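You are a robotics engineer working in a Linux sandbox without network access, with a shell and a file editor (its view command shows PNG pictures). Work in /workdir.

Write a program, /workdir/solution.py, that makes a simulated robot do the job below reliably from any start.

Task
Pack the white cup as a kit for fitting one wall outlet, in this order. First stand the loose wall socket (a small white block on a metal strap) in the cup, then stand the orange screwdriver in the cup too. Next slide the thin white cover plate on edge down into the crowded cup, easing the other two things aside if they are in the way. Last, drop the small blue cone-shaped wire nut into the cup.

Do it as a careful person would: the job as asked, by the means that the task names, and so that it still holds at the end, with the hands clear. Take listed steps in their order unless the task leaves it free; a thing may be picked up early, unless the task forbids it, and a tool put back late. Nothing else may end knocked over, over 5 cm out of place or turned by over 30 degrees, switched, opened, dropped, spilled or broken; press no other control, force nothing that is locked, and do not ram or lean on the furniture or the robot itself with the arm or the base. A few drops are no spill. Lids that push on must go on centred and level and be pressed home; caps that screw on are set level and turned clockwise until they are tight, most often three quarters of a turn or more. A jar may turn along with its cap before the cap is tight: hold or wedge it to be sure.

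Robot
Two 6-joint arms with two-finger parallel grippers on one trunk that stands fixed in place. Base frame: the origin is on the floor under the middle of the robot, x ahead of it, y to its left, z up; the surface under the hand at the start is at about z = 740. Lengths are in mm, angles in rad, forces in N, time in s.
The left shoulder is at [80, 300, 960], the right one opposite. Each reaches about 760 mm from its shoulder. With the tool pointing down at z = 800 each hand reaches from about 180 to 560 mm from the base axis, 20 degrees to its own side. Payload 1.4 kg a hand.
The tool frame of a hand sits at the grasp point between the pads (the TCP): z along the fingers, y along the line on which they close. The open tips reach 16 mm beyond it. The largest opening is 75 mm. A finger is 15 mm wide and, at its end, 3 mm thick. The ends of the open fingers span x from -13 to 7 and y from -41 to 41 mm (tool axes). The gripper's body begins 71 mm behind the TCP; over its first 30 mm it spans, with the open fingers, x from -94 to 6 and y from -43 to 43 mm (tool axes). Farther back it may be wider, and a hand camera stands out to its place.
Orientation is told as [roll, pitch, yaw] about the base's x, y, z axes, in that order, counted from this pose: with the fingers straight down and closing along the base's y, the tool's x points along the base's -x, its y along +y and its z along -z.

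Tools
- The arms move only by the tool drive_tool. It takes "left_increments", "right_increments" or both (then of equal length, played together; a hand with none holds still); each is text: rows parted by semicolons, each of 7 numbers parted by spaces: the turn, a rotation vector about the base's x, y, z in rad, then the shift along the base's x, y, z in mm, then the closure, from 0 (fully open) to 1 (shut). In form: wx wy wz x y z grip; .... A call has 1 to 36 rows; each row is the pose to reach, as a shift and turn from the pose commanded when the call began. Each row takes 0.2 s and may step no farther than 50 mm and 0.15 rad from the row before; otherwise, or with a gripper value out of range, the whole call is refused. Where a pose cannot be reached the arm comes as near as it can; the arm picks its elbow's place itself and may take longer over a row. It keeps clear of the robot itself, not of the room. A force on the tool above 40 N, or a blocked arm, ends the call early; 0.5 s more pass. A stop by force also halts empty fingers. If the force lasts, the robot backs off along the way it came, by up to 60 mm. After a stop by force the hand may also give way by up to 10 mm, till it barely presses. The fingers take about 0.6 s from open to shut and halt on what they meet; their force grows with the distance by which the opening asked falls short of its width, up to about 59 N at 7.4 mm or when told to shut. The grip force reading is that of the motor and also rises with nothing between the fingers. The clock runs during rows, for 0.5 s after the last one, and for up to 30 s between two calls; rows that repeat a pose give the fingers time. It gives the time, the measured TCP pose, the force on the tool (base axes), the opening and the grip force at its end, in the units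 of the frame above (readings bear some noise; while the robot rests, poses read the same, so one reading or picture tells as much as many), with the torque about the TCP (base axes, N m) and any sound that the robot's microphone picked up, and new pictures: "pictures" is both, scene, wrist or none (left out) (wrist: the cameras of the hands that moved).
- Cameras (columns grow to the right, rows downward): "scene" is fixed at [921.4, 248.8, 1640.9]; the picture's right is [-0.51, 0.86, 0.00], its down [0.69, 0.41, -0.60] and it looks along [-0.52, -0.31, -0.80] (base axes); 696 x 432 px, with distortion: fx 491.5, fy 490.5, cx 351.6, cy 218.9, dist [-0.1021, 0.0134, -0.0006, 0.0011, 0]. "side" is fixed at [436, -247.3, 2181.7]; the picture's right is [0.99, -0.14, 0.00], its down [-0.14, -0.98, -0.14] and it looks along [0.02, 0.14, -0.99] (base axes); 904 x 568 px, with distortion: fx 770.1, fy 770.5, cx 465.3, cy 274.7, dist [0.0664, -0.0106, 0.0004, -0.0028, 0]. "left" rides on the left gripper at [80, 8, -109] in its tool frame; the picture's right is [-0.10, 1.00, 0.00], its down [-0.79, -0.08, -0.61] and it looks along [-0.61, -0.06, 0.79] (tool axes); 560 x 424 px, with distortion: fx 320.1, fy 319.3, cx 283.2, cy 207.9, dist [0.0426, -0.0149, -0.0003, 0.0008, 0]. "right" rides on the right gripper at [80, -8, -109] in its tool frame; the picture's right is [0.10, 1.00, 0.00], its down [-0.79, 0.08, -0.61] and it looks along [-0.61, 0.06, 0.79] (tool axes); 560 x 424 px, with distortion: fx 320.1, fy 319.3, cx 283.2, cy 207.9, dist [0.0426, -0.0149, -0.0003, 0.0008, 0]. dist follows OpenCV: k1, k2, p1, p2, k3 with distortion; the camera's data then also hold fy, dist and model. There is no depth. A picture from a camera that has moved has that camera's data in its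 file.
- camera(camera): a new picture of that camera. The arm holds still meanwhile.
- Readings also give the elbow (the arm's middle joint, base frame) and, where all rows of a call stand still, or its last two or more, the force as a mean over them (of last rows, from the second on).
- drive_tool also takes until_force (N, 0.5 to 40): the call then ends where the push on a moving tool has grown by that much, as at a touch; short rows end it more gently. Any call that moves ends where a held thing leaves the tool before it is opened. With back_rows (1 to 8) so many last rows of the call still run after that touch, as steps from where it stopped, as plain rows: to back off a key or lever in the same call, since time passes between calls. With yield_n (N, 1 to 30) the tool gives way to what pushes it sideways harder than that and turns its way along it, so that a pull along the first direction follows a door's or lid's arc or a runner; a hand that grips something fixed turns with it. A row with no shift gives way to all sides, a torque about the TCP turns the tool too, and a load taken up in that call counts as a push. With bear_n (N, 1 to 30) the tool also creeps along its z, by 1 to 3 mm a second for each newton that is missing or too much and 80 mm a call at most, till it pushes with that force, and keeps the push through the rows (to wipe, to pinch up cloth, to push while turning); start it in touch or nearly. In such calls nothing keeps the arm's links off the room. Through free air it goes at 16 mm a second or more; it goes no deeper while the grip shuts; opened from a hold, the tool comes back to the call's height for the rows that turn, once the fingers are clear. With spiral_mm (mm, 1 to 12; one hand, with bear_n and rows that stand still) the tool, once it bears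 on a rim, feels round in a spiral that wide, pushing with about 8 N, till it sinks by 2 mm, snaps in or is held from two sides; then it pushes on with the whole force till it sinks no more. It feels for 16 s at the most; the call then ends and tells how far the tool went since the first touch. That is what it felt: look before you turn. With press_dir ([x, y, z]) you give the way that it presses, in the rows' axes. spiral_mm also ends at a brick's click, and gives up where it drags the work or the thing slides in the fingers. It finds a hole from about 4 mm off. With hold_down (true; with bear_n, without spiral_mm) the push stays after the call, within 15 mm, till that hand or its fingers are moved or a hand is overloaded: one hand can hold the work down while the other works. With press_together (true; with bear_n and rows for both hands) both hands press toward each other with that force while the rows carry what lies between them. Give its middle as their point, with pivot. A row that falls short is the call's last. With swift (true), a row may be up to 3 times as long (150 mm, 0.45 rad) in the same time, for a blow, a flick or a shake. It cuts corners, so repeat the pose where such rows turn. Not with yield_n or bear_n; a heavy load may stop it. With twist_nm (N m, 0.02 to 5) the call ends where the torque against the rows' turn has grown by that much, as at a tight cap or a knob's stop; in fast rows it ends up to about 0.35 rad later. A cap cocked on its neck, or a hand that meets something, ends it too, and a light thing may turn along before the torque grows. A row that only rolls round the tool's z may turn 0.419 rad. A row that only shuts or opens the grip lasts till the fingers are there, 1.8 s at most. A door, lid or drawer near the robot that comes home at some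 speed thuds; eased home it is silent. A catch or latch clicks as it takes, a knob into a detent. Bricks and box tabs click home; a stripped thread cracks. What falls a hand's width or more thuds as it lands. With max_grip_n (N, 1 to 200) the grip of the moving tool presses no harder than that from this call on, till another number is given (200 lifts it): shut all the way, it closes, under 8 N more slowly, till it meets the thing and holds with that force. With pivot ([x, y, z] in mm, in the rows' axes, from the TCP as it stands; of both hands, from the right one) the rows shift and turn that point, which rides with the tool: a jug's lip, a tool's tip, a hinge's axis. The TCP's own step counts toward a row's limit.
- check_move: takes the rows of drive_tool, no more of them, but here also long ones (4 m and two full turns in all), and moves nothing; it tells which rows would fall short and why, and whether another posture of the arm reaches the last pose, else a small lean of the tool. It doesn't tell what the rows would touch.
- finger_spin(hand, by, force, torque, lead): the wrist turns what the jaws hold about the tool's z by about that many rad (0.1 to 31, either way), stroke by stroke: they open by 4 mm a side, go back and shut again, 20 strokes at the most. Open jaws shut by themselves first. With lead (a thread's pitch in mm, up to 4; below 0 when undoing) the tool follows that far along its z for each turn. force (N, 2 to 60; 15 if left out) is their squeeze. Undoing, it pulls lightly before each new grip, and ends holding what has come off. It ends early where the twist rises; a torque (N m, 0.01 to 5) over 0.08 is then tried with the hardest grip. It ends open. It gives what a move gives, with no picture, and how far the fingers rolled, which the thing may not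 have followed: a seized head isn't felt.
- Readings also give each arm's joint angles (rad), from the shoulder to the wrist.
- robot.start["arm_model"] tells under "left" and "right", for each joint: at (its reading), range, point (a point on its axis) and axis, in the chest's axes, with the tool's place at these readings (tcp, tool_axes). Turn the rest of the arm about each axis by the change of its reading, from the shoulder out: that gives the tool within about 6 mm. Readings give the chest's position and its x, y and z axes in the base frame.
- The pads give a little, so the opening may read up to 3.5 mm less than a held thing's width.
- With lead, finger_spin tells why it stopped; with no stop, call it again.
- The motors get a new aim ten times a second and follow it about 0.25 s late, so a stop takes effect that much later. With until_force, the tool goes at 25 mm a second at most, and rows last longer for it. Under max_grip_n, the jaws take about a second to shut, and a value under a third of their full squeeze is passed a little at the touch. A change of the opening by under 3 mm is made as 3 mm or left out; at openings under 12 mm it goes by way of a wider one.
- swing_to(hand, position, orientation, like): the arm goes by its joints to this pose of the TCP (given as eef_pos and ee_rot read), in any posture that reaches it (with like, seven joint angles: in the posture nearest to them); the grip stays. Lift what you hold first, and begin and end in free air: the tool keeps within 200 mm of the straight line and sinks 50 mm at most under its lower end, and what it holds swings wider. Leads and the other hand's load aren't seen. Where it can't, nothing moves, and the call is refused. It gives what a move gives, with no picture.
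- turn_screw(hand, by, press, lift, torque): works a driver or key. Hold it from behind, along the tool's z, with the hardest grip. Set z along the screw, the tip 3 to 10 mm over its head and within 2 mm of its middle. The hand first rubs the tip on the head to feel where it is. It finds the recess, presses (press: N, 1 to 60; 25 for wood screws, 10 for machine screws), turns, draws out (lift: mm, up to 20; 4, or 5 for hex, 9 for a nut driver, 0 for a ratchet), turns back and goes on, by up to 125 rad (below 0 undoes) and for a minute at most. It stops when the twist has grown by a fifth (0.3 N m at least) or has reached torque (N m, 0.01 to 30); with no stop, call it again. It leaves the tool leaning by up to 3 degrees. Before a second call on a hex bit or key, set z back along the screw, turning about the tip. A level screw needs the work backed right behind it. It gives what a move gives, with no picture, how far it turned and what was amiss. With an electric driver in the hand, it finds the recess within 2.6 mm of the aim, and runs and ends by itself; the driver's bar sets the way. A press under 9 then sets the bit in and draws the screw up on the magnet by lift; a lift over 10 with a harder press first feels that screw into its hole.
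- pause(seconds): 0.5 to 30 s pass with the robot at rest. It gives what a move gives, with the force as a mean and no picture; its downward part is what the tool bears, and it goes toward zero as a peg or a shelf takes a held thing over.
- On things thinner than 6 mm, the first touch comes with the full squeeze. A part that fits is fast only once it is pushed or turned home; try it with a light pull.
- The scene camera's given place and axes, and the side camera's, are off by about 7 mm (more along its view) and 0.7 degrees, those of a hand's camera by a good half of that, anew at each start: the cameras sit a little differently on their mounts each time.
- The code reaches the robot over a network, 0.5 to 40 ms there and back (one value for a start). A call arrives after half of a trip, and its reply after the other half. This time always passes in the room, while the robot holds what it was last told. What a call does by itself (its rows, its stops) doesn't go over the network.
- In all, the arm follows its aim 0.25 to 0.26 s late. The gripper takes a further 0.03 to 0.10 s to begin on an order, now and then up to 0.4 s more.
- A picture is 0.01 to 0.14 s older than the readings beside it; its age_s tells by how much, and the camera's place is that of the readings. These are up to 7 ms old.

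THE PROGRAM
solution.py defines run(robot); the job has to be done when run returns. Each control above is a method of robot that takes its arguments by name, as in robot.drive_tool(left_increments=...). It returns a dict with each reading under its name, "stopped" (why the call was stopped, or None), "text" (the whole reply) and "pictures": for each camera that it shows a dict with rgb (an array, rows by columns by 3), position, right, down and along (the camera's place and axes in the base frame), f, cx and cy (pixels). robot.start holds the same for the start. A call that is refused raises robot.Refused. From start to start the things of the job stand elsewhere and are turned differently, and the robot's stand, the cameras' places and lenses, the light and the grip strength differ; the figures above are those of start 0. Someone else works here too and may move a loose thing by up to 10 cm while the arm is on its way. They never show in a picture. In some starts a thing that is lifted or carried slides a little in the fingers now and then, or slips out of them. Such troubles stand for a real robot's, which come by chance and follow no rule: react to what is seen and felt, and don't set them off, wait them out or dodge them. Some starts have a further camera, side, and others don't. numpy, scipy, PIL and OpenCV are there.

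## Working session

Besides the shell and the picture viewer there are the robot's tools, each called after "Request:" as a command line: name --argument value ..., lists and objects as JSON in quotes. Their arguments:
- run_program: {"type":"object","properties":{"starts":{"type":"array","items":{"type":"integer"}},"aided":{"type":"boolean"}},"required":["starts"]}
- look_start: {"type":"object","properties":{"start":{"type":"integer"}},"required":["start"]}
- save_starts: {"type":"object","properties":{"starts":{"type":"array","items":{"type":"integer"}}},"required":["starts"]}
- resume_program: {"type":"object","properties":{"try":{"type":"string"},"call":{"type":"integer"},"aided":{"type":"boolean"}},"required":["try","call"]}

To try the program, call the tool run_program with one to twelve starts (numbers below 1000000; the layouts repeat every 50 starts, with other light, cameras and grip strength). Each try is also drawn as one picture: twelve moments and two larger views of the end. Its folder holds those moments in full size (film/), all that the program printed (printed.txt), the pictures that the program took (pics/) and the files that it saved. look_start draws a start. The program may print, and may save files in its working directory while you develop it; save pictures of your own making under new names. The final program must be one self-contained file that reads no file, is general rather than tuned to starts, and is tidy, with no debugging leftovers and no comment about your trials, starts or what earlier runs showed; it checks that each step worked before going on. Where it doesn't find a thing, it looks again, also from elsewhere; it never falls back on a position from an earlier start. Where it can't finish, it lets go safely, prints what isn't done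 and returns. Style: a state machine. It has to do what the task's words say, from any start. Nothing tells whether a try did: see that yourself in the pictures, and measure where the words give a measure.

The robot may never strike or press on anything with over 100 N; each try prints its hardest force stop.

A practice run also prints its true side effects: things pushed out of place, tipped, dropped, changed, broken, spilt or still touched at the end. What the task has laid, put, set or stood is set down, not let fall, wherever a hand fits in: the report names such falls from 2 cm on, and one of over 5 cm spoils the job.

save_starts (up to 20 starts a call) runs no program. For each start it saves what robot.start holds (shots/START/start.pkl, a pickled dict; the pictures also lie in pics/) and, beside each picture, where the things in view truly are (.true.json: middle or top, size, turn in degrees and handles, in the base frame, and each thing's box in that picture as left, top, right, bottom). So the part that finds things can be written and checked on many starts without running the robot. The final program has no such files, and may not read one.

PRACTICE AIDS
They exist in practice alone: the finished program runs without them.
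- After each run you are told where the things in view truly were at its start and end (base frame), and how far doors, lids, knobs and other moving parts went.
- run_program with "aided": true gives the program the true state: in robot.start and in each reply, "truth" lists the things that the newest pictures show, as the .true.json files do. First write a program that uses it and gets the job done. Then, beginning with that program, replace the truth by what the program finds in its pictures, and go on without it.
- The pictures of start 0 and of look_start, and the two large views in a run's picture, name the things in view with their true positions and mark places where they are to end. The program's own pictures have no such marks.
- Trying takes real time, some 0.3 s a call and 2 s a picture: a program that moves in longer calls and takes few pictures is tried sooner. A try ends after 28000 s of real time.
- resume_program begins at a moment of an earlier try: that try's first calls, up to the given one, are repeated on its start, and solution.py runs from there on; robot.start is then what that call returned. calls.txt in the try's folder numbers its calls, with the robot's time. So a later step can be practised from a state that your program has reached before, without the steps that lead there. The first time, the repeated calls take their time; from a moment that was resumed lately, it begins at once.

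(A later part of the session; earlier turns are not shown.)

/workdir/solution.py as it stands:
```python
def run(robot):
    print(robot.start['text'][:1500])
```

```bash
cd /workdir; ls; ls dev; wc -l dev/src/*; cat dev/peek.py; diff -r dev/src dev/src_072 && echo same
```

```text
dev
pics
runs
shots
solution.py
start0
__pycache__
back.py
build.py
col.py
cups.py
e_a.py
ed.py
edge0.py
final.py
final_037.py
final_039.py
final_051.py
final_057.py
final_072.py
fing.pkl
fingfit.py
fric.py
held.pkl
kin1.py
kin2.py
kin3.py
kin4.py
kinobs.pkl
lay.py
lib.py
m1.png
m2.png
m_cup.png
m_plate.png
m_socket.png
mk.py
mont.py
objfit.py
objfit2.py
ov.py
peek.py
peek2.py
plan0.py
probe.py
rect.py
rl.py
seq.py
show.py
slips.py
smoke.py
sol.py
src
src_015
src_016
src_023
src_025
src_027
src_028
src_031
src_037
src_048
src_051
src_057
src_072
summ.py
t_a.py
t_a2.py
t_aim.py
t_b.py
t_body.py
t_cl.py
t_cup.py
t_drv.py
t_drv2.py
t_find.py
t_fric.py
t_ho.py
t_ho2.py
t_ih.py
t_kf.py
t_kp.py
t_meet.py
t_meet2.py
t_mv.py
t_mv2.py
t_n.py
t_near.py
t_near2.py
t_nf.py
t_nut.py
t_pl.py
t_plan.py
t_post.py
t_prof.py
t_r.py
t_r2.py
t_r3.py
t_r4.py
t_rel.py
t_sp.py
t_w.py
t_w2.py
t_w3.py
t_w4.py
t_zone.py
tr.sh
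truths.py
v1.py
v2.py
v3.py
verify.py
viz.py
x1.py
x2.py
x3.py
x4.py
x5.py
x6.py
x7.py
x8.py
x_common.py
x_nosh.py
   213 dev/src/01_geometry.py
   225 dev/src/02_shapes.py
   434 dev/src/03_vision.py
    98 dev/src/04_bench.py
   194 dev/src/05_hand.py
   317 dev/src/06_plan.py
   693 dev/src/07_job.py
  2174 total
def run(robot):
    for k in range(3):
        for c in ('left','right','scene','side'):
            try: r=robot.camera(camera=c)
            except robot.Refused: continue
            print(k,c,[(t['name'],t.get('centre',t.get('top'))) for t in r.get('truth') or [] if 'nut' in t['name'] and abs(t['centre'][2]-755)>0.4 or 'cup' in t['name']])
        robot.drive_tool(left_increments='0 0 0 0 0 20 0.5; 0 0 0 10 0 40 0.5')
same
```

```bash
cd /workdir; cat dev/src/06*.py
```

```text
# ------------------------------------------------------------------------------------ planning

MIN_MARGIN = 0.04       # least distance of a joint from its limit
LOW_CLUTTER = 34.0      # how high unseen things on the table are taken to stand
LEEWAY = 3.0            # how much larger than they are the obstacles are drawn
LIFT = UP * 60
BACK = Pose([0, 0, -70])

GRIPPER_BODY = np.vstack([lattice((-94, -69, -44, -19, 6), (-43, -15, 15, 43), (-71, -101)),
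                          lattice((-76, -44, -12), (-30, 30), (-130, -165)),
                          lattice((-140, -108), (-30, 0, 30), (-135, -195)),
                          lattice((67, 93), (-21, 21), (-105, -135)),
                          lattice((10, 38), (0,), (-118,))])
FINGER = np.array([[7, 0, 16], [-4, 0, 16], [7, 3, 14], [-4, 3, 14], [7.5, 4, 0], [-13, 3, 2],
                   [8, 6, -14], [-28, 5, -15], [8, 14, -35], [-46, 8, -35], [8, 23, -56],
                   [-30, 23, -56], [-60, 23, -56], [-90, 23, -56], [-90, 0, -56], [-66, 0, -45]])


def finger_points(opening):
    return np.vstack([FINGER * [1, s, 1] + [0, s * opening / 2, 0] for s in (1, -1)])


class Block:
    """An upright obstacle whose footprint is a rectangle with a border."""

    def __init__(self, pose, length, width, border, top, sureness=1):
        self.pose, self.half, self.border, self.top = pose, np.array([length, width]), border, top
        self.sureness = sureness    # a gap to something whose place is well known counts for more

    def gap(self, points):
        local = np.abs((points - self.pose.p) @ self.pose.R[:, :2]) - self.half
        level = np.linalg.norm(np.maximum(local, 0), axis=-1) + np.minimum(local.max(-1), 0)
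        return np.maximum(level - self.border, points[..., 2] - self.top).min() * self.sureness


CHEST = Block(Pose([0, 0, 0]), 168, 420, 0, 935, sureness=3)
SHOULDERS = [Block(Pose(shoulder(side) + [20, 0, 0]), 0, 0, 55, 1010, sureness=2) for side in SIDES]


def thing_block(form, pose):
    length, width, top = SHAPES[form].half
    if length == width:
        return Block(pose, 0, 0, length, TABLE + top)
    return Block(pose, length, width, 0, TABLE + top)


def gap(blocks, points):
    return min(block.gap(points) for block in blocks)


def hand_gap(blocks, pose, opening, load=None):
    """How far a gripper and its load are from the obstacles and, near enough, from the table."""
    points = np.vstack([GRIPPER_BODY, finger_points(opening)] + ([load.corners()] if load else []))
    points = pose @ points
    return min(gap(blocks, points), points[:, 2].min() - TABLE - LOW_CLUTTER)


def joint_path(side, stops):
    """Poses along even sweeps of the joints from each stop to the next."""
    joints = [inverse(side, stop)[0] for stop in stops]
    path = []
    for a, b in zip(joints, joints[1:]):
        count = max(2, math.ceil(max(np.abs(b - a) / [0.05, 0.06, 0.08, 0.11, 0.11, 0.12])))
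        path += [forward(side, a + (b - a) * k / count)[0] for k in (*range(1, count + 1), count)]
    return path


def perch(side, point):
    """A high, half-folded pose that faces a point."""
    yaw = outward(side, point)
    return Pose(shoulder(side) + heading(yaw) * 400 + UP * 135, tool_axes(yaw, 40 * DEG))


def route(hand, goal, blocks):
    """The plainest path to a goal that keeps clear of the obstacles, or else the clearest."""
    start, side = hand.pose, hand.side

    def clearance(pose):
        return hand_gap(blocks, pose, hand.opening, hand.load)

    def raised(pose):
        back = -heading(outward(side, pose.p))
        return [[]] + [[pose + shift] for shift in (UP * 60, UP * 40 + back * 70, UP * 130,
                                                    UP * 130 + back * 90)
                       if hand.margin(pose + shift) > 0]

    ways = [first + last for first in raised(start) for last in raised(goal)]
    ways.sort(key=len)
    ways += [way[:1] + [perch(side, start.p), perch(side, goal.p)] + way[1:] for way in ways]
    wanted = min(25.0, clearance(start) - 3, clearance(goal) - 3)
    best = None
    for way in ways:
        path = joint_path(side, [start] + way + [goal])
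        least = min(clearance(pose) for pose in path)
        if least >= wanted:
            return path
        if best is None or least > best[0]:
            best = least, path
    return best[1]


def viewpoints(hand, points, blocks, distance, slopes, azimuths=None):
    """Tool poses from which a hand's camera sees these points, the best first."""
    camera = hand.shade(Camera(hand.picture, hand.mount), Pose())
    target, side, now = points.mean(0), hand.side, hand.joints
    if azimuths is None:
        azimuths = outward(side, target) + np.array([0, -25, 25, -50, 50]) * DEG
    ranked = []
    for (rank, azimuth), slope, pitch, yaw, scale in itertools.product(
            enumerate(azimuths), slopes, range(-40, 70, 10), (-28, 0, 28), (1.0, 1.15, 1.35)):
        if not 35 <= slope + pitch <= 95:
            continue
        eye = target + distance * scale * (UP * math.sin(slope * DEG)
                                           - heading(azimuth) * math.cos(slope * DEG))
        axes = tool_axes(azimuth + yaw * DEG, pitch * DEG)
        pose = Pose(eye - axes @ hand.mount.p, axes)
        local = pose.inverse() @ points
        share = camera.shows(local).mean()
        if share > 0.5:
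            joints, margin = inverse(side, pose)
            if margin > 0.06:
                off_middle = norm(camera.project(local.mean(0)) - camera.middle + [0, 70]) / 300
                ranked.append((3 * share - scale - 0.3 * off_middle - 0.25 * norm(joints - now)
                               - 0.06 * rank, pose))
    for _, pose in sorted(ranked, key=lambda item: -item[0]):
        if (hand.margin(pose) > MIN_MARGIN and not hand.balks_at(pose)
                and hand_gap(blocks, pose, hand.opening, hand.load) > 25):
            yield pose


def resting_pose(side):
    """Folded up over the table's edge, where the arm hides nothing from the fixed cameras."""
    yaw = 15 * DEG * SIDES[side]
    return Pose(shoulder(side) + heading(yaw) * 250 + UP * 85, tool_axes(yaw, 25 * DEG))


class Grip:
    """How a thing is taken from the table.

    Places are the fingertips' along its x, and tips is their height. Slants are the degrees from x
    to the fingers, and turns are those of the whole grasp about an upright pivot on x. A thing that
    has fallen over is rolled onward by so many degrees before it is let go.
    """

    def __init__(self, form, places, slants, tips, opening, width, force, slack=4.5,
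                 turns=(0,), pivot=0, roll=0):
        self.form, self.opening, self.force, self.roll = form, opening, force, roll * DEG
        self.widths = width - slack, width + slack      # what the shut fingers may read
        self.bulk = np.vstack([GRIPPER_BODY, finger_points(opening), finger_points(width)])
        self.grasps = []    # the tool's poses in the thing's axes, the best first
        for along, slant, yaw in itertools.product(places, np.array(slants) * DEG, turns):
            depth = 16 * math.sin(slant) + max(13 * math.cos(slant), -7 * math.cos(slant))
            height = TABLE + tips + depth - SHAPES[form].height
            grasp = Pose([along - 16 * math.cos(slant), 0, height],
                         about_y(slant - math.pi / 2) @ np.diag([1.0, -1.0, -1.0]))
            self.grasps.append(grasp.turned_about(heading(0) * pivot, about_z(yaw * DEG)))
        self.grasps.sort(key=lambda grasp: round(abs(grasp.R[0, 1]), 2))    # square ones first

    def holds(self, hand):
        return self.widths[0] < hand.opening < self.widths[1]

    def narrowed(self, worth):
        """This grip with just the grasps that are worth 1 or more, or else with the best one."""
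        grip = copy.copy(self)
        grip.grasps = [g for g in self.grasps if worth(g) >= 1] or [max(self.grasps, key=worth)]
        return grip

    def release(self, spot, grasp):
        """The thing's pose when it is let go on a spot."""
        if not self.roll:
            return spot
        pose = spot @ Pose(R=about_x(self.roll))
        return pose + UP * (TABLE - (pose @ grasp @ self.bulk)[:, 2].min())


NUT_SLANTS = [125, 115, 105, 95, 85, 75, 133, 65, 55, 138]
PACKING_GRIPS = {grip.form: grip for grip in (
    Grip('socket', [-45.5], [62, 65, 58, 68, 71], tips=6, opening=45, width=17.5, force=30),
    Grip('screwdriver', [-59], [76, 72, 80, 84], tips=2.5, opening=56, width=30.5, force=45,
         slack=6),
    Grip('plate', [-48], [66, 70, 62, 74], tips=0, opening=75, width=69.5, force=30),
    Grip('nut', [0], NUT_SLANTS, tips=2, opening=40, width=17, force=20, slack=11),
    Grip('nut on its side', [0], NUT_SLANTS, tips=-1, opening=40, width=17, force=20, slack=12,
         turns=range(0, 180, 15)))}
SHIFTING_GRIPS = {grip.form: grip for grip in (
    Grip('socket', [0], [90, 100, 80, 110, 70, 120, 130], tips=3, opening=60, width=33, force=35),
    Grip('socket on its side', [-24], [90, 80, 100, 70, 60],
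         tips=12, opening=42, width=23, force=35, turns=(0, 180), roll=58),
    Grip('socket face down', [-24], [90, 80, 100, 70, 60],
         tips=9, opening=50, width=34, force=35, roll=74),
    Grip('screwdriver', [-7], [90, 100, 80, 110, 120],
         tips=2.5, opening=48, width=25, force=45, turns=(0, 180), pivot=-7),
    Grip('plate', [0, 42, -42], [90, 100, 80, 110, 120], tips=0, opening=75, width=69.5, force=30),
    PACKING_GRIPS['nut'], PACKING_GRIPS['nut on its side'])}


def straddle(tool, finger, out, up):
    """A grasp rolled about one fingertip so that the other is raised, then shifted out and up."""
    across = finger * tool.R[:, 1]
    tip = tool @ [0, finger * FULL_OPENING / 2, 16]
    return tool.turned_about(tip, turn(np.cross(UP, across) * 9 * DEG)) + (across * out + UP * up)


def straddle_ease(hand, tool, finger, grip, blocks):
    pose = straddle(tool, finger, 6, 0)
    return min(hand.margin(pose) / 0.12, gap(blocks, pose @ grip.bulk) / 15)


def ways_round(form, pose):
    """The poses in which a resting thing looks the same."""
    if form == 'nut':
        return [Pose(pose.p, about_z(yaw * DEG)) for yaw in range(0, 360, 15)]
    return [pose] if SHAPES[form].repeat > math.pi else [pose, pose @ HALF_TURN]


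def ease(hand, tool, grip, blocks):
    """How easily a hand gets down to a grasp: 1 with room to spare, 0 at the limit."""
    worth = min(1.0, hand.margin(tool) / 0.14)
    if worth > 0:
        worth = min(worth, (gap(blocks, tool @ grip.bulk) + LEEWAY) / 25,
                    hand.margin(tool + LIFT) / 0.14)
    if worth > 0 and grip.form == 'plate':
        worth = min(worth, max(straddle_ease(hand, tool, finger, grip, blocks)
                               for finger in (1, -1)))
    return worth / 10 if hand.balks_at(tool) or hand.balks_at(tool + LIFT) else worth


class Pick:
    """A hand, a grip, and the tool's pose in the axes of the thing turned one way round."""

    def __init__(self, side, grip, thing, grasp, worth):
        self.side, self.grip, self.thing, self.grasp, self.worth = side, grip, thing, grasp, worth


def picks(hands, grip, pose, blocks):
    """The ways to pick a thing up, the best first."""
    found = []
    for hand, thing, (rank, grasp) in itertools.product(hands, ways_round(grip.form, pose),
                                                        enumerate(grip.grasps)):
        tool = thing @ grasp
        worth = ease(hand, tool, grip, blocks)
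        if worth > 0:
            worth -= 0.15 * rank / len(grip.grasps) + 0.02 * abs(inverse(hand.side, tool)[0][5])
            found.append(Pick(hand.side, grip, thing, grasp, worth))
    return sorted(found, key=lambda pick: -pick.worth)


def footprint(form, pose):
    length, width, _ = SHAPES[form].half
    return pose @ lattice(np.linspace(-length, length, 7), (-width, 0, width), (0,)) * [1, 1, 0]


def room(form, spot, blocks, near_edge):
    """How well a spot on the table takes a thing: 1 with room to spare, 0 at the limit."""
    points = footprint(form, spot)
    return min(gap(blocks, points) / 35, (points[:, 0].min() - near_edge + 6) / 8)


def plan_shift(hands, grip, final, pose, blocks, near_edge):
    """A pick, and a free spot to put the thing down on from which the final grip can take it."""
    form, best = final.form, (0.0, None, None)
    holds = picks(hands.values(), grip, pose, blocks)[:10]
    places = lattice(near_edge + np.arange(45, 180, 25), np.arange(-20, 460, 30),
                     (SHAPES[form].height,))
    for place in sorted(places, key=lambda place: norm(place - pose.p)):
        far = norm(place - pose.p) / 2000
        if not holds or min(1 - far, holds[0].worth) <= best[0]:
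            break
        for yaw in np.arange(75, 286, 15) * DEG:
            spot = Pose(place, about_z(outward('left', place) + yaw))
            worth = min(ease(hands['left'], spot @ final.grasps[0], final, blocks),
                        room(form, spot, blocks, near_edge)) - far
            for hold, end in itertools.product(holds if worth > best[0] else (),
                                               ways_round(form, spot)):
                end = grip.release(end, hold.grasp)
                tool = end @ hold.grasp
                both = min(worth, hold.worth, ease(hands[hold.side], tool, grip, blocks),
                           CHEST.gap(tool @ BACK @ grip.bulk) / 22)
                if both > best[0]:
                    best = both, hold, end
    return best


def plan_put_down(hand, blocks, near_edge):
    """The nearest free spot on which a hand can put its load down."""
    load, height = hand.load, SHAPES[hand.load.name].height
    places = lattice(near_edge + np.arange(45, 180, 25), np.arange(-300, 460, 30), (height,))
    for place in sorted(places, key=lambda place: norm(place - hand.pose.p)):
        for yaw, flip in itertools.product(np.arange(0, 360, 20) * DEG, (0, math.pi)):
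            spot = Pose(place, about_z(yaw) @ about_x(flip))
            tool = spot @ load.pose.inverse()
            if (tool.R[2, 2] < 0 and room(load.name, spot, blocks, near_edge) > 0.7
                    and ease(hand, tool, SHIFTING_GRIPS['plate'], blocks) > 0.5):
                return spot
    return None


def meeting(hand, grasp, blocks, near_edge):
    """Where the left hand can take over the right hand's load, low and well over the table."""
    load = hand.load

    def worth(thing):
        tools = [('right', thing @ load.pose.inverse()), ('left', thing @ grasp),
                 ('left', thing @ grasp @ BACK)]
        least = min(inverse(side, tool)[1] for side, tool in tools) / 0.2
        if least > 0:
            least = min(least, hand_gap(blocks, tools[0][1], hand.opening, load) / 35,
                        *(hand_gap(blocks, tool, FULL_OPENING) / 35 for _, tool in tools[1:]))
        return min(least, 1) + 0.1 * least - norm(thing.p - best_place) / 400

    best_place = np.array([min(near_edge + 150, 520), 0, TABLE + 205])
    places = best_place + lattice((0, -35, -70), (0, -50), (0, 35, 70))
    return max((Pose(place, about_z(yaw * DEG) @ about_y(tip * DEG) @ about_x(math.pi / 2))
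                for place, tip, yaw in itertools.product(places, range(0, 181, 15), (-15, 0, 15))),
               key=worth)
```

```bash
cd /workdir; cat dev/src/07*.py | sed -n 1,360p
```

```text
# ----------------------------------------------------------------------------------------- job

ORDER = ('socket', 'screwdriver', 'plate', 'nut')
PATIENCE = 18           # how many setbacks the job may have
MAX_EASINGS = 3
MAX_STEPS = 300

# Places of a thing's foot in the cup's axes, with y toward the side that the screwdriver's handle
# is to lean to, and the least and most lean toward x that a thing has on its way in.
HOVER = {'socket': (3, 0, 128), 'screwdriver': (-18, 0, 128), 'plate': (-24, 0, 128),
         'nut': (-12, -14, 145)}
LEANS = {'socket': (1, 4), 'screwdriver': (-1, 9), 'plate': (-4, 2)}
HANDLE_BEARING = 72 * DEG


class Job:
    """The state machine. Each state is a method that returns the next state."""

    def __init__(self, robot):
        self.robot, self.bench = robot, Bench()
        self.hands = {side: Hand(robot, side, self.bench) for side in SIDES}
        self.left, self.right = self.hands['left'], self.hands['right']
        self.todo = list(ORDER)
        self.setbacks = 0
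        self.hints = {}             # where the fixed cameras last showed each thing, best first
        self.near_edge = BENCH[1, 0]    # the table reaches at least this far toward the robot
        self.facing = 0.0           # the heading of the cup's x
        self.side = 1               # 1 if the cup's y is to the left, -1 if to the right
        self.packed = {}            # how the things stand in the cup, in its axes
        self.cup_is_fresh = False   # whether it was found anew since the load was taken
        self.pick = self.spot = None
        self.misses = 0             # how often in a row the fingers have closed amiss
        self.easings = 0            # how often something has been in the plate's way
        self.proud = 0.0            # how far over the cup's floor the plate had to be left
        self.lost_at = np.zeros(3)  # where a hand on its way to a grasp last saw nothing

    def run(self):
        state = self.begin
        for _ in range(MAX_STEPS):
            try:
                state = state()
            except (Trouble, self.robot.Refused) as trouble:
                print('Setback:', trouble)
                self.setbacks += getattr(trouble, 'weight', 1)
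                state = self.recover if self.setbacks <= PATIENCE else None
            if not state:
                break
        self.finish()

    @property
    def name(self):
        return self.todo[0]

    # --- getting about

    def blocks(self, but=None):
        """The obstacles, leaving one thing out."""
        blocks = [CHEST, *SHOULDERS] + [thing_block(self.bench.forms[name], self.bench.pose(name))
                                        for name in self.bench.known if name != but]
        for name, pose in self.bench.clutter.items():
            blocks += [Block(pose, *part[:3], TABLE + part[3]) for part in CLUTTER[name].bulk]
        if 'screwdriver' in self.packed:
            neck, butt = self.cup_frame() @ self.packed['screwdriver'] @ [[-5, 0, 0], [-102, 0, 0]]
            blocks.append(Block(Pose((neck + butt) / 2, about_z(bearing(butt - neck))),
                                norm((butt - neck)[:2]) / 2, 0, 18, butt[2] + 8))
        return blocks

    def travel(self, hand, goal, blocks=()):
        hand.trail = []
        hand.follow(route(hand, goal, self.blocks() + list(blocks)))

    def rest(self, hand, blocks=()):
        if norm(hand.pose.p - resting_pose(hand.side).p) > 25:
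            self.travel(hand, resting_pose(hand.side), blocks)

    def alone(self, hand):
        """Clear the other arm out of a hand's way."""
        self.rest(self.right if hand is self.left else self.left)
        return hand

    # --- finding things

    def sightings(self, view, name, window=BENCH, expected=None):
        """What a picture shows of a thing, best first. After a setback it may have fallen over."""
        forms = FORMS[name] if self.setbacks and name == self.name else FORMS[name][:1]
        believed = self.bench.forms[name]
        found = [seen for form in forms
                 for seen in find(view, form, window, expected if form == believed else None)]
        return sorted(found, key=lambda seen: -seen.score - 0.05 * (seen.form == believed))

    def survey(self):
        """Look at the whole bench with the fixed cameras."""
        held = [hand.load.name for hand in self.hands.values() if hand.load]
        sightings = {name: [] for name in ['cup'] + self.todo if name not in held}
        for hand in self.hands.values():
            self.rest(hand)
        for camera in sorted(set(self.robot.start['pictures']) - set(SIDES)):
            picture = self.robot.camera(camera=camera)['pictures'][camera]
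            view = View(picture, camera_pose(picture))
            for name, found in sightings.items():
                for seen in self.sightings(view, name):
                    seen.pose.p = view.on_level(view.project(seen.pose.p), SHAPES[seen.form].height)
                    found.append(seen)
            for name in set(CLUTTER) - set(self.bench.clutter):
                self.note_clutter(view, name)
        for name, found in sightings.items():
            hints = self.hints[name] = []
            for seen in sorted(found, key=lambda seen: -seen.score):
                if (seen.score > SHAPES[seen.form].proof - 0.08
                        and all(norm(seen.pose.p - other.pose.p) > 60 for other in hints)):
                    hints.append(seen)
            if hints and (name not in self.bench.known
                          or norm(hints[0].pose.p - self.bench.pose(name).p) > 45):
                self.believe(name, hints[0])

    def believe(self, name, hint):
        self.bench.put(name, hint.pose, form=hint.form)

    def note_clutter(self, view, name):
        seen = find_clutter(view, name)
        if seen:
            self.bench.clutter[name] = seen.pose

    def sight(self, hand, name, radius, hidden=lambda view: view):
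        """Find a thing in a hand's last picture, within a radius of where it is thought to be."""
        view, expected = hidden(hand.view()), self.bench.pose(name)
        if name != 'cup' and self.name != ORDER[0]:
            view.blind(self.cup_frame() @ MOUTH)
        window = np.array([expected.p[:2] - radius, expected.p[:2] + radius])
        for seen in self.sightings(view, name, window, expected)[:2]:
            from_tool = hand.pose.inverse() @ seen.pose
            proof = SHAPES[seen.form].proof - 0.1 * (norm(seen.pose.p - expected.p) < 15)
            if seen.score > proof and self.bench.observe(name, seen, hand.side, hand.read):
                if name != 'cup':
                    self.near_edge = min(self.near_edge,
                                         footprint(seen.form, self.bench.pose(name))[:, 0].min())
                return hand.pose @ from_tool
        return None

    def look(self, hand, name, radius=140):
        """Take a picture and find a thing in it, and also whatever else it shows well."""
        hand.shoot()
        seen = self.sight(hand, name, radius)
        if seen:
            view = hand.view()
            for other in sorted(self.bench.known - {name}):
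                if view.shows(self.extent(other)).mean() > 0.85:
                    self.sight(hand, other, 40)
            for other in CLUTTER:
                self.note_clutter(view, other)
        return seen is not None

    def extent(self, name, border=0):
        """Points that a picture should show of a thing."""
        length, width, _ = SHAPES[name].half + border
        points = lattice((-length, 0, length), (-width, 0, width), (0,))
        if name == 'cup':
            points = np.vstack([CUP_RIM[40::4, :3], lattice((-30, 30), (-30, 30), (-60,))])
        return self.bench.pose(name) @ points

    def visit(self, hand, name):
        """Look for a thing where it is thought to be, from up to two places."""
        slopes = (30, 40, 50, 60) if name == 'cup' else (40, 50, 60, 72, 85)
        tried = []
        for pose in viewpoints(hand, self.extent(name, 35), self.blocks(), 225, slopes):
            if all(norm(pose.p - other.p) > 70 for other in tried):
                self.travel(hand, pose)
                if self.look(hand, name):
                    return True
                tried.append(pose)
            if len(tried) == 2:
                break
        return False

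    def looker(self, name):
        far_right = self.bench.pose(name).p[1] < (0 if name == 'screwdriver' else -130)
        return self.alone(self.right if far_right and name != 'cup' else self.left)

    def sweep(self, name):
        """Search the bench with the hands' cameras, part by part."""
        for x, y in ((440, 100), (440, 380), (600, 240), (440, -200), (560, -50)):
            hand = self.alone(self.left if y > 0 else self.right)
            part = lattice((-100, 0, 100), (-130, 0, 130), (0,)) + [x, y, TABLE]
            for pose in itertools.islice(viewpoints(hand, part, self.blocks(), 330, (45, 60)), 1):
                self.travel(hand, pose)
                hand.shoot()
                for seen in self.sightings(hand.view(), name)[:1]:
                    if seen.score > SHAPES[seen.form].proof - 0.08:
                        yield seen

    def seek(self, name):
        """Get a close sighting: where the thing was, where the fixed cameras hint, or anywhere."""
        if name in self.bench.known and self.visit(self.looker(name), name):
            return
        self.survey()
        for hint in itertools.chain(self.hints[name][:3], self.sweep(name)):
            self.believe(name, hint)
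            if self.visit(self.looker(name), name):
                return
        self.bench.known.discard(name)
        raise Missing(f'the {name} was not found')

    def left_arm(self):
        """The room that the left arm takes up."""
        tool = self.left.pose.p
        return Block(Pose((tool + shoulder('left')) / 2, about_z(outward('left', tool))),
                     norm((tool - shoulder('left'))[:2]) / 2, 0, 70, 1400)

    def take_post(self):
        """Bring the right hand's camera to where it sees the cup and what is over it, sidelong."""
        frame, arm = self.cup_frame(), self.left_arm()
        points = frame @ np.vstack([lattice((-40, 40), (-40, 40), (0, 106)),
                                    lattice((-15,), (-30, 30), (150, 190, 235))])
        self.right.closure = 0.0
        for pose in viewpoints(self.right, points, self.blocks() + [arm], 260, (15, 25),
                               self.facing + np.array([60, 65, 55, 50, 70, 45, 40, 80]) * DEG):
            self.travel(self.right, pose, [arm])
            return

    def cup_view(self, hand, cup):
        """A hand's last picture in the cup's axes, given where that picture shows the cup."""
        tool = self.cup_frame().inverse() @ (hand.pose - (cup.p - self.bench.pose('cup').p))
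        return hand.shade(View(hand.picture, tool @ hand.mount), tool)

    def watch(self):
        """With the right hand's camera, find the cup, and how the left hand's load stands to it."""
        left, right, load = self.left, self.right, self.left.load
        right.shoot()
        cup = self.sight(right, 'cup', 130, lambda view: left.shade(view, left.pose))
        if cup and load and load.name != 'nut':
            tool = self.cup_frame().inverse() @ left.pose
            view = left.shade(self.cup_view(right, cup), tool, load=False)
            seen = find_held(view, load.name, tool, load.pose)
            self.trace('watch', left, seen, tool)
            if seen.score > 0.22:
                load.pose = tool.inverse() @ seen.pose
        return cup is not None

    def trace(self, *args):
        pass

    # --- states: fetching

    def begin(self):
        self.survey()
        for name in self.bench.known - {'cup'}:
            self.near_edge = min(self.near_edge,
                                 footprint(name, self.bench.pose(name))[:, 0].min() + 20)
        return self.find_cup

    def find_cup(self):
        """Find the cup with the left hand, and let the right hand's camera learn where that is."""
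        self.seek('cup')
        if self.name == ORDER[0]:
            self.facing = outward('left', self.bench.pose('cup').p)
            self.side = max((1, -1), key=self.room_for_handle)
        self.take_post()
        self.watch()
        return self.inspect if self.name in self.packed else self.locate

    def follow_cup(self):
        """Find the cup again without the left hand's camera, which its load blinds."""
        before = self.bench.pose('cup').p
        self.survey()
        for hint in self.hints['cup'][:2]:
            unmoved = norm(hint.pose.p - before) < 30
            self.bench.put('cup', Pose(before) if unmoved else hint.pose, 4.0 if unmoved else 20.0)
            self.take_post()
            if self.watch() or unmoved:
                self.cup_is_fresh = True
                return self.carry
        self.bench.put('cup', Pose(before))
        raise Missing('the cup was not found')

    def room_for_handle(self, side):
        """How far the screwdriver's handle would be from the things that are picked up after it."""
        handle = self.cup_frame() @ (80 * heading(side * HANDLE_BEARING))
        return min([150] + [norm(self.bench.pose(name).p - handle)
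                            for name in self.bench.known & {'plate', 'nut'}])

    def packing_grip(self):
        """The grip for the next thing, with the slants at which the arm can put it in the cup."""
        name, frame = self.name, self.cup_frame()

        def reach(grasp):
            return min(inverse('left', frame @ stood(name, UP * z, (lean, 0)) @ grasp)[1]
                       for z in (0, 150) for lean in LEANS[name]) / MIN_MARGIN

        if name == 'nut':
            return PACKING_GRIPS[self.bench.forms[name]]
        return PACKING_GRIPS[name].narrowed(reach)

    def locate(self):
        self.cup_is_fresh = False
        self.seek(self.name)
        return self.choose

    def choose(self):
        """Take the thing for packing if the left hand can; else hand it over or shift it first."""
        name, form = self.name, self.bench.forms[self.name]
        grip, pose, blocks = self.packing_grip(), self.bench.pose(name), self.blocks(but=name)

        def shifted(first_grip):
            return plan_shift(self.hands, first_grip, grip, pose, blocks, self.near_edge)

        options = []
        if grip.form == form:
            options += [(pick.worth + 0.4, pick, None)
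                        for pick in picks([self.left], grip, pose, blocks)[:1]]
        if name == 'screwdriver':
            options += [(pick.worth + 0.3, pick, None)
                        for pick in picks([self.right], SHIFTING_GRIPS[form], pose, blocks)[:1]]
        if not any(worth > 0.95 for worth, _, _ in options):
            options.append(shifted(SHIFTING_GRIPS[form]))
        if grip.form == form and not any(worth > 0.3 for worth, _, _ in options):
            options.append(shifted(PACKING_GRIPS[form]))
        worth, self.pick, self.spot = max(options, key=lambda option: option[0])
        self.trace('choose', worth)
        if not self.pick:
            raise Missing(f'no hand can get at the {name}')
        return self.approach

    def thing(self):
        """The thing's pose as last seen, turned the way round that the pick has it."""
        return min(ways_round(self.pick.grip.form, self.bench.pose(self.name)),
                   key=lambda pose: norm(self.pick.thing.twist_to(pose)[3:]))

    def as_planned(self, shift, angle):
        """Whether the thing, as last seen, lies within so much of how the pick has it."""
        moved = self.pick.thing.twist_to(self.thing())
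        return (self.bench.forms[self.name] == self.pick.grip.form
                and norm(moved[:3]) < shift and norm(moved[3:]) < angle)

    def sighted(self, seen):
        """Have a thing sought that is not seen, unless a search has just found it in this place."""
        if not seen:
            before, self.lost_at = self.lost_at, self.bench.pose(self.name).p
            if norm(self.lost_at - before) > 12:
                raise Trouble(f'the {self.name} is not seen where it was')
        return seen

    def approach(self):
        """Bring the open fingers over the thing, making sure that it is still there."""
        hand = self.alone(self.hands[self.pick.side])
        hand.closure = 1 - self.pick.grip.opening / FULL_OPENING
        self.travel(hand, self.thing() @ self.pick.grasp + LIFT)
        if not self.pick.grip.roll:
            self.sighted(self.look(hand, self.name))
        return self.grasp if self.as_planned(12, 8 * DEG) else self.choose

    def line_up(self, hand, height):
        """Hover over the grasp, and give the thing's pose as the hand's camera sees it from there.

        The dark back of a fallen socket is lost in the hand's shadow, so its last sighting stands.
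        """
        hand.settle(self.thing() @ self.pick.grasp + UP * height, 2.0, step=10)
        if self.pick.grip.roll:
            return self.thing()
```

```bash
cd /workdir; cat dev/src/07*.py | sed -n 360,700p
```

```text
            return self.thing()
        hand.shoot()
        seen = self.sighted(self.sight(hand, self.name, 20))
        if not self.as_planned(25, 20 * DEG):
            raise Trouble(f'the {self.name} has moved')
        thing = self.thing()
        if not seen or self.name == 'nut':
            return thing
        twists = [thing.twist_to(pose) for pose in ways_round(self.pick.grip.form, seen)]
        nearest = min(twists, key=lambda twist: norm(twist[3:]))
        return thing.twisted(nearest * [1, 1, 0.6, 0.4, 0.4, 1])

    def span_plate(self, hand, tool):
        """Get the fingers down beside the plate: one slides up to its edge, then the other sinks.

        If the first one sticks on the table, it is tried a little higher.
        """
        finger = max((1, -1), key=lambda finger: straddle_ease(
            hand, tool, finger, self.pick.grip, self.blocks(but='plate')))
        across = finger * tool.R[:, 1]
        for height in (0, 2, 4):
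            hand.settle(straddle(tool, finger, 6, 10), 2.0, step=5)
            hand.move(straddle(tool, finger, 6, height), step=3)
            for out in (-5, -8, -11):
                hand.move(straddle(tool, finger, out, height - 0.5), step=3)
                self.trace('at grasp', hand, straddle(tool, finger, 0, 0))
                if (hand.pose.p - straddle(tool, finger, -0.5, 0).p) @ across < 0:
                    hand.move(*(tool + across * out + UP * up for up in (1, -4)), step=3)
                    return
        hand.move(tool + LIFT)
        raise Trouble('the fingers did not get round the plate')

    def grasp(self):
        hand, name, grip = self.hands[self.pick.side], self.name, self.pick.grip
        thing = self.line_up(hand, 20 if name == 'plate' else 32)
        tool = thing @ self.pick.grasp - UP * (0, 1.5, 3, -1.5)[self.misses % 4]
        self.bench.loosen(name, 15.0)
        if name == 'plate':
            self.span_plate(hand, tool)
        else:
            hand.settle(tool + UP * 10, 1.2, step=8)
            hand.move(tool, step=4)
        self.trace('at grasp', hand, tool)
        hand.grip(grip.force)
        self.trace('gripped', hand)
        self.misses = 0 if grip.holds(hand) else self.misses + 1
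        if self.misses:
            hand.open(grip.opening)
            hand.move(tool + LIFT)
            raise Trouble(f'the fingers did not close on the {name} as they should')
        held = hand.pose.inverse() @ thing
        held.p[1] = 0
        hand.load = Load(name, held, hand.opening)
        self.bench.known.discard(name)
        hand.move(tool + UP * 25, tool + LIFT)
        if self.spot:
            return self.shift
        return self.carry if hand is self.left else self.hand_over

    def put_down(self, hand, spot, opening):
        name, tool = hand.load.name, spot @ hand.load.pose.inverse()
        self.travel(hand, tool + LIFT)
        hand.settle(tool + UP * 14, 2.0)
        hand.move(tool - UP * 3, step=4)
        hand.relax()
        self.trace('shifted', hand, tool)
        hand.open(opening)
        self.bench.put(name, spot, 8.0)
        clear = tool @ Pose([0, 0, -26])
        hand.move(clear, clear + UP * 36)

    def shift(self):
        """Put the thing down again, where and as the left hand can take it for packing."""
        self.put_down(self.hands[self.pick.side], self.spot, self.pick.grip.opening)
        return self.locate if self.pick.grip.roll else self.choose

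    def hand_over(self):
        """Pass the screwdriver from the right hand to the left, which takes it from behind."""
        left, right, grip = self.left, self.right, self.packing_grip()
        grasp = Pose(R=about_x(math.pi)) @ Pose([-62, 0, -4], grip.grasps[0].R)
        thing = meeting(right, grasp, self.blocks(), self.near_edge)
        self.travel(right, thing @ right.load.pose.inverse())
        thing = right.pose @ right.load.pose
        left.closure = 0.0
        self.travel(left, thing @ grasp @ Pose([30, 0, -70]),
                    [Block(Pose(thing.p - [0, 100, 0]), 110, 100, 15, 1200)])
        for stand_off, aside in (([30, 0, -70], 16), ([8, 0, -36], 6)):
            left.settle(thing @ grasp @ Pose(stand_off), 3.0)
            left.shoot()
            guess = left.pose.inverse() @ thing
            seen = find_in_fingers(left.own_view(), 'screwdriver', guess, aside)
            self.trace('meet', left, seen, left.pose.inverse() @ thing)
            if seen.score > 0.3:
                thing = left.pose @ seen.pose
        left.settle(thing @ grasp, 1.5, step=8)
        left.grip(grip.force)
        self.trace('gripped', left)
        if not grip.holds(left):
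            left.open()
            left.move(left.pose @ BACK)
            raise Trouble('the left hand missed the screwdriver')
        left.load = Load('screwdriver', grasp.inverse() @ Pose(R=about_x(math.pi)), left.opening)
        right.open(60)
        right.move(right.pose @ BACK)
        self.rest(right, [Block(Pose(thing.p + [0, 100, 0]), 110, 100, 15, 1200)])
        return self.carry

    # --- states: packing

    def cup_frame(self):
        return Pose([*self.bench.pose('cup').p[:2], FLOOR], about_z(self.facing))

    def standing(self, foot, lean=(0, 0)):
        """The left tool's pose that stands its load on a place in the cup, leaning by degrees."""
        load, frame = self.left.load, self.cup_frame()
        foot = np.array(foot) * [1, self.side, 1]

        def tool(extra):
            if load.name == 'nut':
                axes = tool_axes(self.facing, (62 - extra) * DEG)
                return Pose(frame @ (foot + UP * self.proud) - axes @ load.pose.p, axes)
            return (frame @ stood(load.name, foot, (lean[0] + extra, lean[1] * self.side))
                    @ load.pose.inverse())

        return max((tool(extra) for extra in sorted(range(-10, 11), key=abs)),
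                   key=lambda pose: min(self.left.margin(pose), 0.02))

    def carry(self):
        """Bring the load over the cup, coming from the side that is free."""
        hand, place = self.alone(self.left), np.array(HOVER[self.name])
        self.travel(hand, self.standing(place + [-30, 0, 22]))
        hand.settle(self.standing(place + [0, 0, 6]), 3.0, step=10)
        return self.align

    def align(self):
        """Check from the side that the load is over the cup, and put that right."""
        cup = self.bench.pose('cup').p
        self.bench.loosen('cup', 4.0)
        self.take_post()
        if not self.watch() and not self.cup_is_fresh:
            return self.follow_cup
        if norm(self.bench.pose('cup').p - cup) > 15:
            return self.carry
        self.rest(self.right, [self.left_arm()])
        self.left.settle(self.standing(HOVER[self.name]), 1.2)
        self.trace('hover', self.left)
        return {'socket': self.stand_socket, 'screwdriver': self.stand_screwdriver,
                'plate': self.slide_plate, 'nut': self.drop_nut}[self.name]

    def foot(self):
        """Where in the cup the foot of the left hand's load is."""
        load = self.left.load
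        place = self.cup_frame().inverse() @ (self.left.pose @ load.pose @ FOOT[load.name])
        return place * [1, self.side, 1]

    def lower(self, *stages, step=4, slack=12):
        """Move the load through stages (foot, lean), and tell whether it came down so far.

        If it stays just a little too high, the joints may have stuck, and it is led on once more.
        """
        poses, limit = [self.standing(*stage) for stage in stages], max(stages[-1][0][2], 0) + slack
        self.left.move(*poses, step=step)
        if -2 < self.foot()[2] - limit < 7:
            self.left.lead(poses[-1])
        self.trace('h%d' % stages[-1][0][2], self.left)
        return self.foot()[2] < limit

    def let_go(self, openings, *way_out):
        """Open the left hand by stages, and leave by shifts (back along the fingers, up)."""
        hand, load = self.left, self.left.load
        self.trace('down', hand)
        hand.loosen_grip()
        self.packed[load.name] = self.cup_frame().inverse() @ hand.pose @ load.pose
        for opening in openings:
            hand.open(opening)
        pose = hand.pose
        hand.move(*(pose @ Pose([0, 0, -back]) + UP * up for back, up in way_out), step=10)
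        return self.inspect

    def stand_socket(self):
        """Stand the socket nearly upright against the far wall, for its foot slides if it leans."""
        slant = math.degrees(math.acos(self.left.load.pose.R[2, 0]))
        lean = min(max(3, slant - 68), 8)
        wall = 17 - 1.5 * lean
        self.left.move(self.standing((3, -1, 80), (1, 0)), step=10)
        self.left.settle(self.standing((wall - 4, -2, 16), (lean, 0)), 1.5, step=10)
        self.trace('h16', self.left)
        if not self.lower(*(((wall + 2, -2, z), (lean, 0)) for z in (9, -3)), step=3):
            raise Blocked('the socket did not reach the floor of the cup')
        return self.let_go([21.5, 25, 30], (10, 22), (60, 50))

    def stand_screwdriver(self):
        """Stand the screwdriver across the cup, before the socket, with its neck on the rim."""
        way = heading(HANDLE_BEARING)
        self.left.move(self.standing((-14, 0, 50)), step=12)
        self.left.settle(self.standing(-24 * way + UP * 14, 24 * way), 2.0, step=8)
        self.trace('h14', self.left)
        if not self.lower((-29 * way + UP * 7, 27 * way), (-30 * way - UP * 1, 27.5 * way), step=3):
            raise Blocked('the screwdriver did not reach the floor of the cup')
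        self.left.relax()
        return self.let_go([FULL_OPENING], (40, 0), (80, 10))

    def slide_plate(self):
        """Put the plate in corner first, and slide it down till the fingers are on the rim."""
        self.left.settle(self.standing((-22, 3, 119), (0, -10)), 1.2)
        self.left.settle(self.standing((-9, 3, 119), (0, -10)), 1.2, step=5)
        self.trace('h119', self.left)
        for stages in ((((-9, 3, 103), (0, -10)),),
                       (((-9, -3, 103), (0, -10)), ((-9, -3, 93), (0, -9)), ((-9, 0, 75), (0, 0))),
                       (((-8, 0, 48), (-1, 0)),), (((-6, 0, 25), (-2, 0)),)):
            if not self.lower(*stages, slack=8):
                return self.ease_aside
        if not self.lower(((-4, 0, 14), (-2, 0)), ((-4, 0, 3), (-2, 0)), step=3, slack=13):
            return self.ease_aside
        return self.leave_plate

    def leave_plate(self):
        self.left.relax()
        return self.let_go([FULL_OPENING], (20, 4), (70, 25))

    def ease_aside(self):
        """Ease what stops the plate toward the far wall, and draw the plate out to try again.

        What has not given way after a few tries is jammed, and more would only push the cup off.
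        """
        foot = self.foot() * [1, 0, 1]
        self.easings += 1
        if self.easings > MAX_EASINGS and foot[2] < 55:
            self.proud = foot[2]
            return self.leave_plate
        shifts = [0, 0, 4], [8, 0, 8], [0, 0, 12]
        self.left.move(*(self.standing(foot + shift) for shift in shifts), step=3)
        raise Blocked('something was in the way of the plate')

    def drop_nut(self):
        """Drop the nut before the plate, or behind it if the plate leans on the near rim."""
        top = self.packed['plate'] @ [-57, 0, 0]
        place = (-25, -4, 123) if top[0] > -11 else (2, -21, 123)
        self.left.settle(self.standing(place), 1.5, step=8)
        return self.let_go([34], (15, 15), (70, 30))

    def inspect(self):
        """Make sure that the cup still stands, and that the thing is in it and not beside it."""
        hand, name = self.left, self.name
        hand.closure = 0.0
        self.bench.loosen('cup', 10.0)
        if not self.visit(self.alone(hand), 'cup'):
            self.seek('cup')
        view = self.cup_view(hand, self.sight(hand, 'cup', 20) or self.bench.pose('cup'))
        seen = find_in_cup(view, name) if name != 'nut' else None
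        self.trace('inspect', hand, seen)
        if seen and seen.score > 0.3:
            self.packed[name] = seen.pose
        elif self.lies_by_cup(name) or name not in self.packed:
            self.packed.pop(name, None)
            return self.locate
        self.bench.known.discard(name)
        self.todo.pop(0)
        return self.locate if self.todo else None

    def lies_by_cup(self, name):
        self.survey()
        for hint in self.hints[name][:2]:
            if norm((hint.pose.p - self.cup_frame().p)[:2]) < 250:
                self.believe(name, hint)
                if self.visit(self.looker(name), name):
                    return True
        return False

    # --- states: setbacks

    def free(self, hand):
        """Take a hand out from among the things: with a load the way it came, else backward."""
        if hand.closure == 1 and not hand.load:
            hand.open(min(FULL_OPENING, hand.opening + 12))
        backward = [hand.pose @ Pose([0, 0, -back]) + UP * back / 4 for back in (30, 60, 90)]
        way = []
        for pose in [hand.pose] + (hand.trail[::-1] if hand.load else backward):
            way.append(pose)
            if hand_gap(self.blocks(), pose, hand.opening, hand.load) > 12:
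                break
        if way[1:]:
            hand.move(*way[1:], step=8)

    def fold(self, hand):
        """Bring an arm to rest, and put its aim right if that has gone astray."""
        for step in (self.free, self.rest):
            with contextlib.suppress(Unreachable):
                step(hand)
        if hand.astray:
            hand.swing(resting_pose(hand.side))

    def recover(self):
        """Get the hands clear, and take the step up again from what they hold."""
        left, right = self.left, self.right
        lost_at_cup = (self.name in self.bench.known and 'cup' in self.bench.known and norm(
            (self.bench.pose(self.name).p - self.cup_frame().p)[:2]) < 60)
        if left.load and right.load:
            right.open()
        if norm(left.pose.p - right.pose.p) < 130:
            empty = right if left.load else left
            empty.open()
            empty.move(empty.pose @ BACK)
        self.fold(right)
        self.fold(left)
        if left.load or right.load:
            self.bench.loosen('cup', 10.0)
            return self.shift if self.spot else self.carry if left.load else self.hand_over
        if 'cup' not in self.bench.known:
            return self.find_cup
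        return self.inspect if lost_at_cup or self.name in self.packed else self.locate

    def finish(self):
        """Put down what is still held, fold the arms away, and tell what is not done."""
        for hand in self.hands.values():
            try:
                if self.todo:
                    self.fold(hand)
                spot = hand.load and plan_put_down(hand, self.blocks(), self.near_edge)
                if spot:
                    self.put_down(hand, spot, min(FULL_OPENING, hand.load.width + 24))
                self.rest(hand)
            except (Trouble, self.robot.Refused) as trouble:
                print('Setback:', trouble)
        if self.proud:
            print(f'The plate is in the cup, but {self.proud:.0f} mm short of its floor.')
        if self.todo:
            print('Not seen to be packed: ' + ', '.join(self.todo))
        elif not self.proud:
            print('The cup is packed.')


def run(robot):
    Job(robot).run()
```

```bash
cd /workdir; cp dev/peek.py solution.py; ls runs | tail -30
```

```text
064_start7276
065_start7276
066_start6090
067_start7276
068_start7441
069_start7055
070_start8004
070_start8109
070_start8218
070_start8323
070_start8427
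070_start8533
070_start8640
070_start8747
071_start6090
072_start9001
072_start9056
072_start9111
072_start9166
072_start9221
072_start9277
072_start9332
072_start9387
072_start9442
072_start9498
073_start9111
073_start9387
074_start9111
075_start9111
076_start9111
```

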